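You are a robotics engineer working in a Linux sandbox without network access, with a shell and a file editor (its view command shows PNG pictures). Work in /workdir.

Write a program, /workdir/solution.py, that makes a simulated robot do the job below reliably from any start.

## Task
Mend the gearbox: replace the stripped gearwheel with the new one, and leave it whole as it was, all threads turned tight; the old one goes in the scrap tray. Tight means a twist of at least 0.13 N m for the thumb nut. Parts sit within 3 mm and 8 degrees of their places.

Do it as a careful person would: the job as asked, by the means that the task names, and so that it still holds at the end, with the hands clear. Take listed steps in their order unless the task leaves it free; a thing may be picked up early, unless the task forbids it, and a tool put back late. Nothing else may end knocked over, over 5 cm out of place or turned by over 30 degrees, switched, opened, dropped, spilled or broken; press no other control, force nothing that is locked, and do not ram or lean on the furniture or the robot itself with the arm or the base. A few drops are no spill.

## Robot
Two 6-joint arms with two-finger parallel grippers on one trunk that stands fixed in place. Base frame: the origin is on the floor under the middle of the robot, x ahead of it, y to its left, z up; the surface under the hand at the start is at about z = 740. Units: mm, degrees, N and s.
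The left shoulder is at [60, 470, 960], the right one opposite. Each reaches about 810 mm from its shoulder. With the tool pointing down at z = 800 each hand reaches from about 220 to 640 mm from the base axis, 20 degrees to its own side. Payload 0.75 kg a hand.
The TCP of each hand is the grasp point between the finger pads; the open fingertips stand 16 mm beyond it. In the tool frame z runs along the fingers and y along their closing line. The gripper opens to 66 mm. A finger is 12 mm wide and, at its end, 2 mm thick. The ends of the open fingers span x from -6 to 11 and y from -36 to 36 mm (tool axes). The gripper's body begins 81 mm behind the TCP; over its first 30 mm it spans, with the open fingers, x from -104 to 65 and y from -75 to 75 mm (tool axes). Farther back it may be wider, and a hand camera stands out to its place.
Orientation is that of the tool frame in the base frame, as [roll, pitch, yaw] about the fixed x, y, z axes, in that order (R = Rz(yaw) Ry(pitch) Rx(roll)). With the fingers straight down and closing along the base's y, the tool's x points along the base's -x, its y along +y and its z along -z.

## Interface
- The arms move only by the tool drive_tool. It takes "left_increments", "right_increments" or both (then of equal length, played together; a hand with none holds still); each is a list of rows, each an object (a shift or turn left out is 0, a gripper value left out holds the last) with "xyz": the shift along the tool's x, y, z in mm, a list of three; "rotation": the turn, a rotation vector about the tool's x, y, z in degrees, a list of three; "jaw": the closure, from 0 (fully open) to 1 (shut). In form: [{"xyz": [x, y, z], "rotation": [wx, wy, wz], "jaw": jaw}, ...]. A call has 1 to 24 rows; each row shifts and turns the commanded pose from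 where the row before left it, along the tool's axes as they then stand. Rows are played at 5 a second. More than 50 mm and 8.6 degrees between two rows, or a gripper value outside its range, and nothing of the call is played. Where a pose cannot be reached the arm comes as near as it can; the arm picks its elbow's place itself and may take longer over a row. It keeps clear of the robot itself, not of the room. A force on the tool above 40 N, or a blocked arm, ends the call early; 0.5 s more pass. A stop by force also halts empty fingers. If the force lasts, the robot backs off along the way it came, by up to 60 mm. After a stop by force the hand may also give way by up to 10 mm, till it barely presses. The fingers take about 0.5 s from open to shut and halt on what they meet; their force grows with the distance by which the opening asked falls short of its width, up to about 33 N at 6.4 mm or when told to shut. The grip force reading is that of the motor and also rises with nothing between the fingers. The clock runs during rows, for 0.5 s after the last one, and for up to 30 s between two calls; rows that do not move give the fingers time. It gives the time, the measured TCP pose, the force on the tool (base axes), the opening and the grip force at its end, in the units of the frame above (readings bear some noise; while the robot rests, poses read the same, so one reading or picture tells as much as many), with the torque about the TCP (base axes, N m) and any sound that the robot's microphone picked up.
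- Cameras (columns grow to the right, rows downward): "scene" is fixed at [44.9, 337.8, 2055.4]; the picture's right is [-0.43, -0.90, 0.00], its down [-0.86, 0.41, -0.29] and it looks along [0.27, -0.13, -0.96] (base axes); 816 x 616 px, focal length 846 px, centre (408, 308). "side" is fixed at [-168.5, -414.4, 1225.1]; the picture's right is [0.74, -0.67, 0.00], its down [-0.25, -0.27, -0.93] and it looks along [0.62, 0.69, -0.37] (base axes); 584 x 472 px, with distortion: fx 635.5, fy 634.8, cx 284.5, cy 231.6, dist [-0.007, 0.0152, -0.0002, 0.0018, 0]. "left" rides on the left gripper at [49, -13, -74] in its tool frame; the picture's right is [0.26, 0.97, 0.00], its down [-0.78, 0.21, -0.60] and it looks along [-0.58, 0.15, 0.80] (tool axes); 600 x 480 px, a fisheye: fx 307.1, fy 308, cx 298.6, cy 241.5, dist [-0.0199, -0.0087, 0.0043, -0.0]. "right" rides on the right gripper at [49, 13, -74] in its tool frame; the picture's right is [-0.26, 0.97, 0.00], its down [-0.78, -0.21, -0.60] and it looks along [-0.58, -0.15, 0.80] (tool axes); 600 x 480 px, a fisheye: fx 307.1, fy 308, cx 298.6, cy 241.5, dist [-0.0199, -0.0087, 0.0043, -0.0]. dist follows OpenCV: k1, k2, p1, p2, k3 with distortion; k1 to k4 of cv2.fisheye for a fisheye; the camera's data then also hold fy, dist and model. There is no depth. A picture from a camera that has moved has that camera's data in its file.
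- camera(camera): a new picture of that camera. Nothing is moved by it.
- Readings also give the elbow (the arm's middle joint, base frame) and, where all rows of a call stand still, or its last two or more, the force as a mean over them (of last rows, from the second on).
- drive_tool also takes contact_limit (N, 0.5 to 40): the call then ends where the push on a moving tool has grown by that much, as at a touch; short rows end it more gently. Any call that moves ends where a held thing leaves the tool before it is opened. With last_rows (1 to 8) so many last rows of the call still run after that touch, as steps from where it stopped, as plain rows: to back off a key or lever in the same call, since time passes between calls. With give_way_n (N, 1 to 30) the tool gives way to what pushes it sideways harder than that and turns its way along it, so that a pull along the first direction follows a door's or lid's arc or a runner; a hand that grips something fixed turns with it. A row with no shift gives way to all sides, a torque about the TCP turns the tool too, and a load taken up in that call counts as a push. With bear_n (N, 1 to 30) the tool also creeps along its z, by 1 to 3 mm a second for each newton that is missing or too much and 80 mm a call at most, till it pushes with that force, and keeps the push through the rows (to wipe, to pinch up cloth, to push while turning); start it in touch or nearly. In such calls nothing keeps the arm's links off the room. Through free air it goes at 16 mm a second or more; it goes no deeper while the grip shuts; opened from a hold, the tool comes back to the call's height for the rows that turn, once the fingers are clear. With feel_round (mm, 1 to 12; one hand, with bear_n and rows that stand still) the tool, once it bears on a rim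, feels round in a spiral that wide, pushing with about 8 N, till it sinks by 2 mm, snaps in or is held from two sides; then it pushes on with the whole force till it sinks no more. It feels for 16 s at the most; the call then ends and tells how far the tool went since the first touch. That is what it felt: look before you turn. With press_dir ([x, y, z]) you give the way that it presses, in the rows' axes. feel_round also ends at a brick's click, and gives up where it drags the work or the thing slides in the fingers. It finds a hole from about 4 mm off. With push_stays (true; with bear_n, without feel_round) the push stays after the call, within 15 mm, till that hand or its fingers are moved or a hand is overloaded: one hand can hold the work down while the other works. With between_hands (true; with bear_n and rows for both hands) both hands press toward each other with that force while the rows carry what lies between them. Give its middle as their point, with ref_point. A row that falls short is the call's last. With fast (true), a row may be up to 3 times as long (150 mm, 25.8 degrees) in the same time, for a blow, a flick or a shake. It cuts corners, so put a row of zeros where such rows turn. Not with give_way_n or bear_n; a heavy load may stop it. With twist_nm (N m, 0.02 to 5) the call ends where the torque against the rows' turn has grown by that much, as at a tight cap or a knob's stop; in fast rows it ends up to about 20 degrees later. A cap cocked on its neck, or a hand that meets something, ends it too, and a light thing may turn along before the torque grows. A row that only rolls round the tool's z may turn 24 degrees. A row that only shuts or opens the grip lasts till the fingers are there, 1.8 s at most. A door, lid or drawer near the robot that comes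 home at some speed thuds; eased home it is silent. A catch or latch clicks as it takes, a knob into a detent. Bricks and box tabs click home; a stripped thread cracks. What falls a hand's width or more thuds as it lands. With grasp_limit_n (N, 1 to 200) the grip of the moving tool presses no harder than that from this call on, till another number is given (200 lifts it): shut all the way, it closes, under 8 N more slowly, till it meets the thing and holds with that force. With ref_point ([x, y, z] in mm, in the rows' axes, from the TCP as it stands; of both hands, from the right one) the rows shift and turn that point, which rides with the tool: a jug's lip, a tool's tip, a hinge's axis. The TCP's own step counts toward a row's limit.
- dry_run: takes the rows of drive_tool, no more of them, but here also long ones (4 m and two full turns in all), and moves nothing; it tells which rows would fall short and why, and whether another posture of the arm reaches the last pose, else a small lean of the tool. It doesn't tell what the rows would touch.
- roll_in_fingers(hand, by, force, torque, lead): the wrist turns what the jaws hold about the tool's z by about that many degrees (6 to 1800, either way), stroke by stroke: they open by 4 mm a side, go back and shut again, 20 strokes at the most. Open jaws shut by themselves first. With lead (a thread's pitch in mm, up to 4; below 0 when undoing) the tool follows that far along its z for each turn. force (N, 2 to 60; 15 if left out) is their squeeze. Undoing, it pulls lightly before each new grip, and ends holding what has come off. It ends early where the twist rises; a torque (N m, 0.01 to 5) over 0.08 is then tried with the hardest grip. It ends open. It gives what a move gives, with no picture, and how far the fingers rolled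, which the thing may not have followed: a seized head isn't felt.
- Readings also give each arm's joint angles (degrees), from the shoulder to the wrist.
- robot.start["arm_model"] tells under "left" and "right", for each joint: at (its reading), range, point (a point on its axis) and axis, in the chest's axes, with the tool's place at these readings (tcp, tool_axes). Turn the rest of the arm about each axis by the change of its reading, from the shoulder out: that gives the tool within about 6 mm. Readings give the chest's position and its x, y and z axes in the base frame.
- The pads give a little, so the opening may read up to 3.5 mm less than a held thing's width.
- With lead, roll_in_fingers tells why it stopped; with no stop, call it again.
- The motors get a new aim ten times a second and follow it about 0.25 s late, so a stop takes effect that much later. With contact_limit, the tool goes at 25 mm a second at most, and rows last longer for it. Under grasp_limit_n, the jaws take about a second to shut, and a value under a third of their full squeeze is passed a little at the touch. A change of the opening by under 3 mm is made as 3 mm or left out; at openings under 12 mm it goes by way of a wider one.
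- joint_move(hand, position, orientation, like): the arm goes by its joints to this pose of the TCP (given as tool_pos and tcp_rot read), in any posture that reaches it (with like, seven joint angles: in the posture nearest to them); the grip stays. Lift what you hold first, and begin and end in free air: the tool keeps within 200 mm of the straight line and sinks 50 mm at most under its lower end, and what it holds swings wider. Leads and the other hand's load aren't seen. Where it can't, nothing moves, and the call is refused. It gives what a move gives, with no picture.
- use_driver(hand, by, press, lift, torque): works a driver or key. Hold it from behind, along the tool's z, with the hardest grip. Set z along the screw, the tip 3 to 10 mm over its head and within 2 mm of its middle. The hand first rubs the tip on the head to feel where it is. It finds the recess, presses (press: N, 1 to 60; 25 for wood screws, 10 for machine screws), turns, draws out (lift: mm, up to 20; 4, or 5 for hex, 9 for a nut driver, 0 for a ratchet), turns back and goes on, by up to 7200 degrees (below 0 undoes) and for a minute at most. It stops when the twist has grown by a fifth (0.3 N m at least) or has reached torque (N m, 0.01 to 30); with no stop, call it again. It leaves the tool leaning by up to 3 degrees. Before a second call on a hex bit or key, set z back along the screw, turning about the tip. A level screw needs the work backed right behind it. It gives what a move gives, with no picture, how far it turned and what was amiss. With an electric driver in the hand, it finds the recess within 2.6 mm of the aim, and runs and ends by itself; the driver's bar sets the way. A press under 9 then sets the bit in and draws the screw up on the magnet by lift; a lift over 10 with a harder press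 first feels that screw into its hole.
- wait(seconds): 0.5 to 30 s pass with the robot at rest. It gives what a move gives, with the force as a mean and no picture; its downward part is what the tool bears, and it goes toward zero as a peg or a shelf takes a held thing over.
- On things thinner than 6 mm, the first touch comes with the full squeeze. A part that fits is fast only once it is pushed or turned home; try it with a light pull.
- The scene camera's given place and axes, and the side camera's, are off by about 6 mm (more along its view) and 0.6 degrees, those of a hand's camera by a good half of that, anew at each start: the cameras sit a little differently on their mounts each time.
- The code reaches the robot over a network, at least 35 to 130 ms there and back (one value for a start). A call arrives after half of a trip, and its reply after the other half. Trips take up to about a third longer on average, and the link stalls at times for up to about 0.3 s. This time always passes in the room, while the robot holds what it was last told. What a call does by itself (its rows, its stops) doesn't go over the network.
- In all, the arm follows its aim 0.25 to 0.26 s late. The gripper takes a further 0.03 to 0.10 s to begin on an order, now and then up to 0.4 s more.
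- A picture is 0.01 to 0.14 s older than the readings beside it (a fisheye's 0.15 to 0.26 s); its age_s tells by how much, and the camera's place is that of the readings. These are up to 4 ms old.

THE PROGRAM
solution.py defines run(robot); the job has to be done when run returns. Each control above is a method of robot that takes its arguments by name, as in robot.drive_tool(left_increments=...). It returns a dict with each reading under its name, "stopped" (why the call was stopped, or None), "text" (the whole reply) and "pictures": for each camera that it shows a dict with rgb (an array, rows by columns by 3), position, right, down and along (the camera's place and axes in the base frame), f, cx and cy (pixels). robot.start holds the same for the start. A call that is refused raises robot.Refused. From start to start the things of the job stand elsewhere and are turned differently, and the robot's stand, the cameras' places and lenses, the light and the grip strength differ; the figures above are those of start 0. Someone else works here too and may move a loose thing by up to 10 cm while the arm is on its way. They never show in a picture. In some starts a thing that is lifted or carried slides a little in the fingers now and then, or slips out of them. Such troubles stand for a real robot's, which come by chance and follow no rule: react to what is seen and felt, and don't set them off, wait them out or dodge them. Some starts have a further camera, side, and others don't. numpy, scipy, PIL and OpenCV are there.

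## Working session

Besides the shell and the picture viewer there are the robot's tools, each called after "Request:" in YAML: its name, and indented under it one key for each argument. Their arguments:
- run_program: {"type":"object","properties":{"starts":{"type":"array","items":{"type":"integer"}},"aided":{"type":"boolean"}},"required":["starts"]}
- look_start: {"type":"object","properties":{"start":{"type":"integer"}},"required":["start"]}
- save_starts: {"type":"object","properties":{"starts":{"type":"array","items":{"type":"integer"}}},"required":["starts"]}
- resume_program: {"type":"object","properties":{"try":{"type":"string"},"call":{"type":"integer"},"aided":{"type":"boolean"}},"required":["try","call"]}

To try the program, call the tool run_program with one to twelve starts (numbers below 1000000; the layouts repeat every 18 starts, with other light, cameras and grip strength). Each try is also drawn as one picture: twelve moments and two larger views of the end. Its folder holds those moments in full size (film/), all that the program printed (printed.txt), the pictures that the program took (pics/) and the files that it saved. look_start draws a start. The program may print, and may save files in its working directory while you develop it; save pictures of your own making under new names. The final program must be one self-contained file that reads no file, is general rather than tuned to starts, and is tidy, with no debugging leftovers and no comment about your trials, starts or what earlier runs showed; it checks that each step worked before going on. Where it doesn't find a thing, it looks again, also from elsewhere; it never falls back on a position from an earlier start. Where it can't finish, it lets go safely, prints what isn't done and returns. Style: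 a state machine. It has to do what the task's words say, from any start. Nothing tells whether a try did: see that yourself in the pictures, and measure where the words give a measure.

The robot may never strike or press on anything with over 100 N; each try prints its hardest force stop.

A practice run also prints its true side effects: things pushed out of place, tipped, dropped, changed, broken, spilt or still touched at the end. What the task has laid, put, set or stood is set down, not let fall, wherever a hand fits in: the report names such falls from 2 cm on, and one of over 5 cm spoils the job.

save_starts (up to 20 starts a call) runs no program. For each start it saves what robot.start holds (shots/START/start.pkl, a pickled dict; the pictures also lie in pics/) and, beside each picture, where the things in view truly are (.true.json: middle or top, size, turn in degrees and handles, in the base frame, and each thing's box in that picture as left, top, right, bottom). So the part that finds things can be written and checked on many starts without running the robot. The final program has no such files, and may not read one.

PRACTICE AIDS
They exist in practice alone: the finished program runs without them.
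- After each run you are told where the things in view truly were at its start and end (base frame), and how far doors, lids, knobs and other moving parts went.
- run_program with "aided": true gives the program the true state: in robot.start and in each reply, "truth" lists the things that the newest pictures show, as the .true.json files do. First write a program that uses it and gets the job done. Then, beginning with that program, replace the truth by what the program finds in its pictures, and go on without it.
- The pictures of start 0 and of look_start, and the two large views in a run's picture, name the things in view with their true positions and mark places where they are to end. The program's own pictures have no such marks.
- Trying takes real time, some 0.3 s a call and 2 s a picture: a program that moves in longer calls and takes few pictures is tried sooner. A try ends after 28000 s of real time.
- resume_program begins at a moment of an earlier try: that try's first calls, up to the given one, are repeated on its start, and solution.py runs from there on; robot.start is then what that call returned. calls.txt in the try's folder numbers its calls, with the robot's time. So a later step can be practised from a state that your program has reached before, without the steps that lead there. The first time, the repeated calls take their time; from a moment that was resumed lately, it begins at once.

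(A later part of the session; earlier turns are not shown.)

```bash
cd /workdir/dev; cat p2_vision.py p4_parts.py p5_find.py p6_hand.py
```

```text
from p1_geom import *
# ------------------------------------------------------------------ pictures


class Picture:
    """One camera image with its lens model; `pose` is the camera in the frame of the caller."""

    def __init__(self, data):
        self.rgb = np.ascontiguousarray(data["rgb"])
        self.height, self.width = self.rgb.shape[:2]
        self.focal = np.array([data["f"], data.get("fy", data["f"])], float)
        self.centre = np.array([data["cx"], data["cy"]], float)
        self.fisheye = data.get("model") == "fisheye"
        self.dist = np.asarray(data["dist"], float) if "dist" in data else np.zeros(5)
        u, _, v = np.linalg.svd(np.stack([data["right"], data["down"], data["along"]], 1))
        self.pose = frame(u @ v, data["position"])
        self.soft = cv2.GaussianBlur(np.sqrt(self.rgb.astype(np.float32) / 255), (0, 0), 0.7)
        self.blocked = np.zeros((self.height, self.width), bool)
        if self.fisheye:
            rows, cols = np.mgrid[:self.height, :self.width]
            self.blocked = np.hypot(cols - self.centre[0], rows - self.centre[1]) > 1.03 * self.focal[0]
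        self._edge_maps = None

    def pixels(self, X):
        """Pixels of points given in the camera's frame."""
        k = self.dist
        if self.fisheye:
            r = np.hypot(X[..., 0], X[..., 1]) + 1e-9
            t = np.arctan2(r, X[..., 2])
            t2 = np.minimum(t * t, 2.5)
            xy = X[..., :2] * (t * (1 + t2 * (k[0] + t2 * (k[1] + t2 * (k[2] + t2 * k[3])))) / r)[..., None]
        else:
            z = np.maximum(X[..., 2], 1.0)
            x, y = X[..., 0] / z, X[..., 1] / z
            r2 = np.minimum(x * x + y * y, 1.0)
            s = 1 + r2 * (k[0] + r2 * (k[1] + r2 * k[4]))
            xy = np.stack([x * s + 2 * k[2] * x * y + k[3] * (r2 + 2 * x * x),
                           y * s + k[2] * (r2 + 2 * y * y) + 2 * k[3] * x * y], -1)
        return xy * self.focal + self.centre

    def project(self, P):
        return self.pixels(apply(inv(self.pose), P))

    def inside(self, u, margin=3):
        return (u[..., 0] > margin) & (u[..., 0] < self.width - 1 - margin) \
            & (u[..., 1] > margin) & (u[..., 1] < self.height - 1 - margin)

    def shows(self, u):
        ok = self.inside(u)
        ok[ok] = ~self.blocked[u[ok][:, 1].astype(int), u[ok][:, 0].astype(int)]
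        return ok

    def edge_maps(self):
        """Softened edge strength for eight directions of the edge's normal."""
        if self._edge_maps is None:
            gx, gy = cv2.Sobel(self.soft, cv2.CV_32F, 1, 0) / 8, cv2.Sobel(self.soft, cv2.CV_32F, 0, 1) / 8
            maps = []
            for a in np.arange(8) * np.pi / 8:
                g = np.linalg.norm(gx * float(np.cos(a)) + gy * float(np.sin(a)), axis=2)
                g = cv2.GaussianBlur(cv2.dilate(np.minimum(g / 0.06, 1), np.ones((3, 3))), (0, 0), 1.2)
                g[self.blocked] = 0.25
                maps.append(g)
            self._edge_maps = np.array(maps)
        return self._edge_maps


def nearest_edges(image, u, normal, reach, tooth=0.0):
    """Distance along each normal to the likeliest edge, and that edge's strength.

    A toothed edge is averaged over one tooth (its width in pixels), which leaves the pitch circle.
    """
    width = np.maximum(tooth, np.full(len(u), 3.0))[:, None, None]
    steps = np.arange(-reach - 0.5, reach + 0.51, 0.5)
    along = (normal[:, ::-1] * (1, -1))[:, None] * width
    across = normal[:, None] * np.where(width > 3, 0.38 * width, 0.5)
    centres = u[:, None] + steps[None, :, None] * normal[:, None]
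    contrast = 0
    for side in (-0.4, -0.2, 0.0, 0.2, 0.4):
        for sign in (1, -1):
            q = (centres + side * along + sign * across).astype(np.float32)
            contrast = contrast + sign / 5 * cv2.remap(image, q[..., 0], q[..., 1], cv2.INTER_LINEAR,
                                                       borderMode=cv2.BORDER_REPLICATE)
    g = np.linalg.norm(contrast.reshape(len(u), len(steps), -1), axis=2) / np.where(width[:, 0] > 3, 2, 1)
    peak = (g[:, 1:-1] >= g[:, 2:]) & (g[:, 1:-1] > g[:, :-2])
    merit = np.where(peak, np.sqrt(g[:, 1:-1]) * np.exp(-0.5 * (steps[1:-1] / (0.7 * reach)) ** 2), 0)
    k, i = merit.argmax(1) + 1, np.arange(len(u))
    a, b, c = g[i, k - 1], g[i, k], g[i, k + 1]
    found = merit.max(1) > 0
    distance = steps[k] + 0.25 * (a - c) / np.minimum(a - 2 * b + c, -1e-9)
    return np.where(found, distance, 0), np.where(found, b, 0)


# ------------------------------------------------------------------ solids and their outlines


def line_points(a, b, weight, count):
    """Rows of point, tangent, weight and tooth pitch along a straight edge."""
    t = (np.arange(count) + 0.5) / count
    return np.c_[a + t[:, None] * (b - a), np.tile([*unit(b - a), weight, 0], (count, 1))]


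class Solid:
    """An upright box (half = two half sides) or cylinder (half = radius).

    Four weights tell how well its edges show: the top's outline, the top's crease toward the eye, the foot
    and the upright outline. With all of them 0 it only hides things.
    """

    def __init__(self, x, y, z0, z1, half, weights=(1.0, 0.5, 1.0, 1.0), tooth=0.0):
        self.at = np.array([x, y, 0.0])
        self.z0, self.z1, self.half, self.weights = z0, z1, half, weights
        self.round = np.isscalar(half)
        if self.round:
            a = np.linspace(0, 2 * np.pi, int(np.clip(4 * half, 12, 56)), endpoint=False)
            self.rim = np.c_[half * np.cos(a), half * np.sin(a), 0 * a, -np.sin(a), np.cos(a), 0 * a, 0 * a, 0 * a + tooth]
        else:
            corners = np.array([(1, 1, 0), (-1, 1, 0), (-1, -1, 0), (1, -1, 0)]) * (*half, 0)
            self.rim = np.vstack([line_points(a, b, 1.0, int(np.clip(norm(b - a) / 2, 6, 36)))
                                  for a, b in zip(corners, np.roll(corners, -1, 0))])
        self.rim[:, :3] += self.at

    def outline(self, eye):
        """Rows of point, tangent and weight of the edges that face the eye."""
        top, crease, foot, upright = self.weights
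        facing = np.cross(eye - self.rim[:, :3], self.rim[:, 3:6])[:, 2] > 0
        upper, lower = self.rim.copy(), self.rim[facing]
        upper[:, 2], upper[:, 6] = self.z1, np.where(facing & (self.z1 > self.z0), crease, top)
        lower[:, 2], lower[:, 6] = self.z0, foot * (self.z1 > self.z0)
        parts = [upper, lower]
        e = (eye - self.at)[:2]
        if self.round:
            turns = np.arctan2(e[1], e[0]) + np.array([1, -1]) * np.arccos(min(1.0, self.half / max(norm(e), 1e-6)))
            feet = self.half * np.c_[np.cos(turns), np.sin(turns)] if facing.any() else []
        else:
            feet = [c for c in np.array([(1, 1), (-1, 1), (-1, -1), (1, -1)]) * self.half
                    if ((e - c) * c > 0).sum() == 1]
        for x, y in feet if self.z1 - self.z0 > 4 else []:
            parts.append(line_points(self.at + (x, y, self.z0), self.at + (x, y, self.z1), upright,
                                     int((self.z1 - self.z0) / 2)))
        rows = np.vstack(parts)
        return rows[rows[:, 6] > 0]

    def distance(self, P):
        """How far points lie beside or above it."""
        d = P[:, :2] - self.at[:2]
        beside = np.linalg.norm(d, axis=1) - self.half if self.round else (np.abs(d) - self.half).max(1)
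        return np.maximum(beside, P[:, 2] - self.z1)

    def hides(self, eye, P, skin=0.4):
        if self.z1 - self.z0 <= 2 * skin:
            return np.zeros(len(P), bool)
        D = P - eye
        D = np.where(np.abs(D) < 1e-9, 1e-9, D)
        e = eye - self.at
        a, b = (self.z0 + skin - e[2]) / D[:, 2], (self.z1 - skin - e[2]) / D[:, 2]
        enter, leave = np.minimum(a, b), np.maximum(a, b)
        if self.round:
            aa, bb = (D[:, :2] ** 2).sum(1), D[:, :2] @ e[:2]
            root = bb * bb - aa * (e[:2] @ e[:2] - (self.half - skin) ** 2)
            span = np.sqrt(np.maximum(root, 0))
            enter = np.maximum(enter, (-bb - span) / aa)
            leave = np.where(root > 0, np.minimum(leave, (-bb + span) / aa), -1)
        else:
            for i in (0, 1):
                a, b = (skin - self.half[i] - e[i]) / D[:, i], (self.half[i] - skin - e[i]) / D[:, i]
                enter, leave = np.maximum(enter, np.minimum(a, b)), np.minimum(leave, np.maximum(a, b))
        return (enter < leave) & (enter < 1) & (leave > 0)


def seen_outline(picture, solids, pose, others=()):
    """The outline points of a body that neither it nor the other (solids, pose) bodies hide."""
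    eye = (inv(pose) @ picture.pose)[:3, 3]
    rows = np.vstack([solid.outline(eye) for solid in solids])
    keep = np.ones(len(rows), bool)
    for body, place, skin in [(solids, pose, 0.4)] + [(s, p, -1.0) for s, p in others]:
        there = inv(place) @ pose
        P, e = apply(there, rows[:, :3]), apply(there, eye)
        for solid in body:
            keep &= ~solid.hides(e, P, skin)
    return rows[keep]


def outline_pixels(picture, rows, pose):
    M = inv(picture.pose) @ pose
    u = picture.pixels(apply(M, rows[:, :3]))
    t = picture.pixels(apply(M, rows[:, :3] + 0.2 * rows[:, 3:6])) - u
    length = np.linalg.norm(t, axis=1) + 1e-12
    return u, t[:, ::-1] * (1, -1) / length[:, None], rows[:, 7] * length / 0.2


def edge_jacobian(picture, rows, pose, u, normal):
    M = inv(picture.pose) @ pose
    return np.stack([((picture.pixels(apply(M @ twist(e * 0.01), rows[:, :3])) - u) * normal).sum(1) / 0.01
                     for e in np.eye(6)], 1)


def refine(picture, solids, pose, prior, spread, others=(), reaches=(7, 5, 3.5, 2.5, 2, 2)):
    """Pulls a body's outline onto the picture's edges. Gives its pose and the share that matches.

    `spread` (mm and degrees, in the body's axes) tells how far it may plausibly lie from `prior`.
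    """
    hold = np.diag(1 / np.asarray(spread, float) ** 2)
    score = 0.0
    for reach in reaches:
        rows = seen_outline(picture, solids, pose, others)
        u, normal, tooth = outline_pixels(picture, rows, pose)
        ok = picture.shows(u)
        if ok.sum() < 12:
            return pose, 0.0
        rows, u, normal = rows[ok], u[ok], normal[ok]
        distance, strength = nearest_edges(picture.soft, u, normal, reach, tooth[ok])
        trust = rows[:, 6] * np.clip(strength / 0.04, 0, 1)
        J = edge_jacobian(picture, rows, pose, u, normal)
        back = inv(pose) @ prior
        back = np.r_[back[:3, 3], turn_of(back[:3, :3])]
        x = np.zeros(6)
        for _ in range(6):
            w = trust / (1 + ((distance - J @ x) / (0.25 * reach)) ** 2)
            x = np.linalg.solve(J.T @ (w[:, None] * J) + hold, J.T @ (w * distance) + hold @ back)
        pose = pose @ twist(x)
        score = (trust * np.exp(-0.5 * ((distance - J @ x) / 0.8) ** 2)).sum() / (rows[:, 6].sum() + 3)
    return pose, float(score)


def slide(picture, solids, pose, radius, others=()):
    """Shifts a body across the view, by up to `radius` pixels, to where its outline meets most edges."""
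    rows = seen_outline(picture, solids, pose, others)
    u, normal, _ = outline_pixels(picture, rows, pose)
    ok = picture.inside(u)
    if ok.sum() < 12:
        return 0.0, pose
    rows, u, normal = rows[ok], u[ok], normal[ok]
    maps = np.pad(picture.edge_maps(), ((0, 0), (radius, radius), (radius, radius)), constant_values=0.25)
    bins = np.round(np.arctan2(normal[:, 1], normal[:, 0]) / np.pi * 8).astype(int) % 8
    votes = np.zeros((2 * radius + 1, 2 * radius + 1), np.float32)
    for (x, y), k, w in zip(np.round(u).astype(int), bins, rows[:, 6]):
        votes += w * maps[k, y:y + 2 * radius + 1, x:x + 2 * radius + 1]
    row, col = np.unravel_index(votes.argmax(), votes.shape)
    X = apply(inv(picture.pose) @ pose, rows[:, :3])
    J = np.stack([(picture.pixels(X @ turn(e * 0.01).T) - u).ravel() / 0.01 for e in np.eye(3)], 1)
    swing = np.linalg.lstsq(J, np.tile((col - radius, row - radius), len(u)), rcond=None)[0]
    return votes.max() / rows[:, 6].sum(), picture.pose @ frame(turn(swing)) @ inv(picture.pose) @ pose


def locate(picture, solids, guess, spread, others=(), radius=0, yaws=(0,), heights=(0,), tries=3):
    """Best fit near a guess; with a radius, a coarse search comes first."""
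    starts = []
    if radius:
        starts = [slide(picture, solids, guess @ frame(rot_z(yaw), (0, 0, dz)), radius, others)
                  for yaw in yaws for dz in heights]
        starts = [pose for _, pose in sorted(starts, key=lambda s: -s[0])[:tries]]
    fits = [refine(picture, solids, start, guess, spread, others) for start in [guess] + starts]
    return max(fits, key=lambda fit: fit[1])


# ------------------------------------------------------------------ fingers

# Silhouette edges of a finger in tool axes, y counted outward from its gripping face:
# the tip, the edge away from the camera and the outer ridge.
FINGER_EDGES = np.array([[(6.3, 0.3, 16.4), (-1.2, 0.3, 16.0)],
                         [(-2.8, 0.5, 13.9), (-20.8, 5.3, -35.9)],
                         [(8.0, 2.6, 14.0), (16.0, 19.3, -24.7)]])
FINGER_SHAPE = np.array([(-30, 8, -62), (-2.1, 0.2, 16), (7.6, 1.2, 16.4), (16, 19, -24), (21, 26, -36),
                         (18, 46, -50), (0, 70, -75), (-30, 40, -70)], float)


def on_finger(points, side, opening):
    return np.asarray(points, float) * (1, side, 1) + (0, side * opening / 2, 0)


def finger_outline(opening):
    return np.vstack([line_points(*on_finger(edge, side, opening), 1.0, count)
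                      for side in (-1, 1) for edge, count in zip(FINGER_EDGES, (10, 22, 20))])


def mask_fingers(picture, mount, opening):
    mask = np.zeros((picture.height, picture.width), np.uint8)
    for side in (-1, 1):
        corners = on_finger(FINGER_SHAPE, side, opening)
        border = np.vstack([np.linspace(a, b, 8) for a, b in zip(corners, np.roll(corners, -1, 0))])
        cv2.fillPoly(mask, [np.round(picture.pixels(apply(inv(mount), border))).astype(np.int32)], 1)
    picture.blocked = picture.blocked | (cv2.dilate(mask, np.ones((7, 7))) > 0)


def fit_mount(views, mount):
    """The hand camera's true place on its gripper, from (picture, opening) views of the fingers."""
    shades = [np.minimum(picture.soft.max(2), 0.6) for picture, _ in views]
    outlines = [finger_outline(opening) for _, opening in views]
    grid = np.stack(np.meshgrid(*[np.arange(-10, 10.1, 1.0)] * 3), -1).reshape(-1, 1, 3)
    votes = 0
    for (picture, _), shade, rows in zip(views, shades, outlines):
        strength = np.hypot(cv2.Sobel(shade, cv2.CV_32F, 1, 0), cv2.Sobel(shade, cv2.CV_32F, 0, 1))
        strength = cv2.GaussianBlur(np.minimum(strength, 0.4), (0, 0), 1.5)
        u = picture.pixels(apply(inv(mount), rows[::2, :3] - grid)).astype(np.float32)
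        votes = votes + cv2.remap(strength, u[..., 0], u[..., 1], cv2.INTER_LINEAR).sum(1)
    x = np.r_[grid[votes.argmax(), 0], 0, 0, 0]
    hold = np.diag(1 / np.array([3, 3, 3, 0.25, 0.25, 0.25]) ** 2)
    for reach in (4, 3, 2, 2):
        Js, ds, ws = [], [], []
        for (picture, _), shade, rows in zip(views, shades, outlines):
            picture.pose = moved(mount, x)
            u, normal, _ = outline_pixels(picture, rows, np.eye(4))
            distance, strength = nearest_edges(shade, u, normal, reach)
            Js.append(np.stack([((picture.pixels(apply(inv(moved(mount, x + e * 0.01)), rows[:, :3])) - u)
                                 * normal).sum(1) / 0.01 for e in np.eye(6)], 1))
            ds.append(distance)
            ws.append(np.clip(strength / 0.05, 0, 1))
        J, distance, trust = np.vstack(Js), np.concatenate(ds), np.concatenate(ws)
        step = np.zeros(6)
        for _ in range(5):
            w = trust / (1 + ((distance - J @ step) / (0.25 * reach)) ** 2)
            step = np.linalg.solve(J.T @ (w[:, None] * J) + hold, J.T @ (w * distance) - hold @ x)
        x = x + step
    return moved(mount, x), float(np.mean(trust * (np.abs(distance - J @ step) < 1)))

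from p3_arm import *
# ------------------------------------------------------------------ the parts, in mm

TABLE_TOP, BOARD_TOP = 740.0, 749.0
STUD_X, STUD_TOP = 62.0, 101.0
PIN_X, PIN_TOP = 17.0, 83.5
GEAR_SEAT, BAR_SEAT, NUT_SEAT = 60.0, 77.0, 87.0
THREAD_LENGTH, THREAD_PITCH = 6.0, 1.0
UNSEEN = (0, 0, 0, 0)


def disc(x, y, z, radius, weight=1.0):
    return Solid(x, y, z, z, radius, (weight, 0, 0, 0))


def nut_solids(x=0.0, z=0.0):
    return [Solid(x, 0, z + 4.7, z + 13.3, 13.15, (0, 0, 0.5, 0.5)),
            disc(x, 0, z + 14, 12.35, 1.5), disc(x, 0, z + 14, 3.2, 2)]


def bar_solids(z=0.0):
    return [Solid(0, 0, z, z + 10, (72.6, 10.6), (1, 0.4, 0.6, 1))] \
        + [disc(x, 0, z + 10, 2.55) for x in (-PIN_X, PIN_X)] + [disc(x, 0, z + 10, 3.3) for x in (-STUD_X, STUD_X)]


def gear_solids(x=0.0, z=0.0, weight=1.0):
    return [Solid(x, 0, z, z + 10.2, 24.9, (weight, 0.7 * weight, 0, 0), tooth=3.1),
            Solid(x, 0, z + 10.2, z + 16, 7.75, (0.5, 0.5, 0.5, 0)), disc(x, 0, z + 16, 2.3, 2 * weight)]


def gearbox_solids(gear, bar, nuts):
    """The gearbox about the middle of its foot, x toward the gearwheel; `nuts` maps a stud to its nut's rise."""
    solids = [Solid(0, 0, 0, 8.6, (78, 36), (1, 0.2, 1, 1)), Solid(0, 0, 46.7, 48.35, (71.57, 29.55), (1, 0.5, 0.5, 0)),
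              Solid(-PIN_X, 0, 50, 58, 22.0, (0.3, 0, 0, 0), tooth=3.1), Solid(-PIN_X, 0, 58, 71, 11, UNSEEN),
              Solid(-46, 0, 50, 58, 7.1, (0.3, 0, 0, 0), tooth=3.1),
              Solid(PIN_X, 0, 48.35, GEAR_SEAT, 5.87, (1, 0.5, 0.5, 0.5))]
    solids += [disc(i * 64.6, j * 22.3, 48.35, 3.2, 0.3) for i in (1, -1) for j in (1, -1)]
    for x in (-STUD_X, STUD_X):
        solids.append(Solid(x, 0, 48.35, BAR_SEAT, 5.22, (1, 1, 1, 1)))
        if x in nuts:
            solids += nut_solids(x, NUT_SEAT + nuts[x])
        else:
            solids += [Solid(x, 0, BAR_SEAT, STUD_TOP - 0.7, 2.92, (1, 0, 0, 1)), disc(x, 0, STUD_TOP, 2.0)]
    if gear:
        solids += gear_solids(PIN_X, GEAR_SEAT, 0.3)
    if bar:
        return solids + bar_solids(BAR_SEAT)[:3]
    for x in (-PIN_X, PIN_X):
        solids += [Solid(x, 0, GEAR_SEAT, PIN_TOP - 0.7, 2.3, (0, 0, 0, 1)), disc(x, 0, PIN_TOP, 1.47, 1.5)]
    return solids
from p4_parts import *
from dataclasses import dataclass
# ------------------------------------------------------------------ finding things by colour and shape

BLUE, RED, YELLOW, WHITE = (-1, 0, 1), (1, -1, 0), (0, 1, -1), (0, 0, 1)


@dataclass
class Look:
    """How a thing stands out from above: its size and height, a hue (weights of log colours) and how much."""
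    half: object
    top: float
    hue: tuple
    contrast: float
    cell: float
    symmetry: float = 0.0

    def probes(self):
        """Pairs of points just inside and outside the outline."""
        rim = Solid(0, 0, 0, 0, self.half).rim
        rim = rim[np.linspace(0, len(rim) - 1, 36).astype(int)]
        outward = rim[:, [4, 3, 5]] * (1, -1, 0) * np.resize((1.3, 3.0), 36)[:, None] * self.cell
        return np.stack([rim[:, :3] - outward, rim[:, :3] + outward], 1)


BOARD_LOOK = Look((230, 120), 0, YELLOW, 0.25, 4.0, 180)
TRAY_LOOK = Look((50, 50), 20, RED, 0.4, 3.0, 90)
GEARBOX_LOOK = Look((49, 11), 87, BLUE, 0.35, 2.0, 180)
BAR_LOOK = Look((73, 11), 10, BLUE, 0.35, 2.0, 180)
NEW_GEAR_LOOK = Look(24.5, 9, WHITE, 0.3, 2.0)
OLD_GEAR_LOOK = Look(24.5, 9, YELLOW, 0.3, 2.0)
NUT_LOOK = Look(13.0, 11, YELLOW, 0.3, 1.5)


def log_colours(picture, points):
    """Log colours at points of the room; NaN where the picture does not show them."""
    u = picture.project(points).astype(np.float32)
    colours = np.log(cv2.remap(picture.soft, u[..., 0], u[..., 1], cv2.INTER_LINEAR) ** 2 + 0.03)
    colours[~picture.shows(u)] = np.nan
    return colours


def level_grid(centre, cells, cell, height):
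    steps = np.arange(-cells, cells + 1) * cell
    x, y = np.meshgrid(centre[0] + steps, centre[1] + steps, indexing="ij")
    return np.stack([x, y, np.full_like(x, height)], -1)


def find_shapes(picture, look, centre, radius, floor, least=0.45):
    """(score, pose) of the places within `radius` where the thing may stand, the likeliest first."""
    probes = look.probes() / look.cell
    cells, border = int(radius / look.cell), int(np.linalg.norm(probes, axis=2).max()) + 2
    hue = log_colours(picture, level_grid(centre, cells + border, look.cell, floor + look.top)) @ look.hue
    hue = (hue / look.contrast).astype(np.float32)
    size = 2 * cells + 1
    step = np.degrees(1.5 / border)
    yaws = np.arange(0, look.symmetry, step) if look.symmetry else np.zeros(1)
    best, best_yaw = np.zeros((size, size), np.float32), np.zeros((size, size))
    for yaw in yaws:
        score = np.zeros_like(best)
        for (i, j, _), (k, m, _) in np.round(probes @ rot_z(yaw).T).astype(int) + border:
            contrast = hue[i:i + size, j:j + size] - hue[k:k + size, m:m + size]
            score += np.clip(cv2.patchNaNs(contrast, 0.2), -0.5, 1)
        score = cv2.GaussianBlur(score / len(probes), (0, 0), 0.8)
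        best_yaw[score > best] = yaw
        best = np.maximum(best, score)
    places = level_grid(centre, cells, look.cell, floor)
    peaks = (best >= cv2.dilate(best, np.ones((15, 15)))) & (best > least) \
        & (np.linalg.norm(places[..., :2] - centre[:2], axis=2) < radius)
    found = [(float(best[i, j]), frame(rot_z(best_yaw[i, j]), places[i, j])) for i, j in np.argwhere(peaks)]
    return sorted(found, key=lambda f: -f[0])


def bare_radii(picture, grid, cell):
    """For each point of a level grid, how far around it the surface is plain."""
    colours = log_colours(picture, grid)
    unseen = np.isnan(colours[..., 0])
    usual = np.median(colours[~unseen], axis=0)
    colours[unseen] = usual
    colours = cv2.GaussianBlur(colours, (0, 0), 1.0)
    steep = np.abs(colours - cv2.GaussianBlur(colours, (0, 0), 1.5)).max(2) > 0.06
    odd = (np.ptp(colours - usual, axis=2) > 0.25) | (np.abs((colours - usual).mean(2)) > 1.0)
    plain = np.pad(~(unseen | steep | odd), 1).astype(np.uint8)
    return cv2.distanceTransform(plain, cv2.DIST_L2, 5)[1:-1, 1:-1] * cell
from p5_find import *
# ------------------------------------------------------------------ choosing a pose for the hand

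PINCH = np.array([1.0, 0.0, 12.5])  # where the pads take a thing, in tool axes
LEANS = (0, 6, 12, 18, 24, 30)
# Cross sections of a finger: z, then its extent in x and, outward from the gripping face, in y.
FINGER_SECTIONS = np.array([(-81, -30, 21, 8, 42), (-50, -26, 21, 7, 35), (-24, -17, 16, 4, 19), (16, -3, 8, 0, 3)])


def hand_points(opening):
    """Points on the underside of the fingers, the gripper's body and its camera."""
    points = [(x, y, -81) for x in np.linspace(-104, 65, 14) for y in np.linspace(-75, 75, 13)]
    points += [(x, y, -66) for x in (35, 52, 70) for y in (-35, -12, 12, 35)]
    for z in np.arange(16, -81, -6):
        x0, x1, y0, y1 = (np.interp(z, FINGER_SECTIONS[:, 0], column) for column in FINGER_SECTIONS.T[1:])
        points += [(x, side * (opening / 2 + y), z) for x in (x0, (x0 + x1) / 2, x1) for y in (y0, y1) for side in (1, -1)]
    return np.array(points, float)


def clearance(points, bodies):
    return min([solid.distance(apply(inv(pose), points)).min() for solids, pose in bodies for solid in solids],
               default=np.inf)


def leaning(yaw, lean):
    """The tool leant about its closing line, with the fingers pointing away from the camera's side."""
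    return pointing_down(yaw) @ turn((0, -lean, 0))


def grasp_pose(point, yaw, lean):
    R = leaning(yaw, lean)
    return frame(R, np.asarray(point) + (0, 0, 0.1 * abs(lean)) - R @ PINCH)


def view_pose(arm, point, distance, yaw=None):
    """A pose that points at a place from a distance, leaning no more than the reach demands."""
    for lean in range(0, 45, 5):
        outward = rot_z(arm.bearing(point))
        R = outward @ turn((0, -lean, 0)) @ outward.T @ pointing_down(arm.bearing(point) if yaw is None else yaw)
        pose = frame(R, np.asarray(point) - R[:, 2] * distance)
        if arm.span(pose) < EASY_SPAN + 10:
            break
    return pose


def carried_level(in_hand, point, yaw):
    """The tool's pose, at about this yaw, that holds its load level with the load's foot at a point."""
    tool = inv(in_hand)
    return frame(rot_z(yaw - yaw_of(tool)), point) @ tool
```

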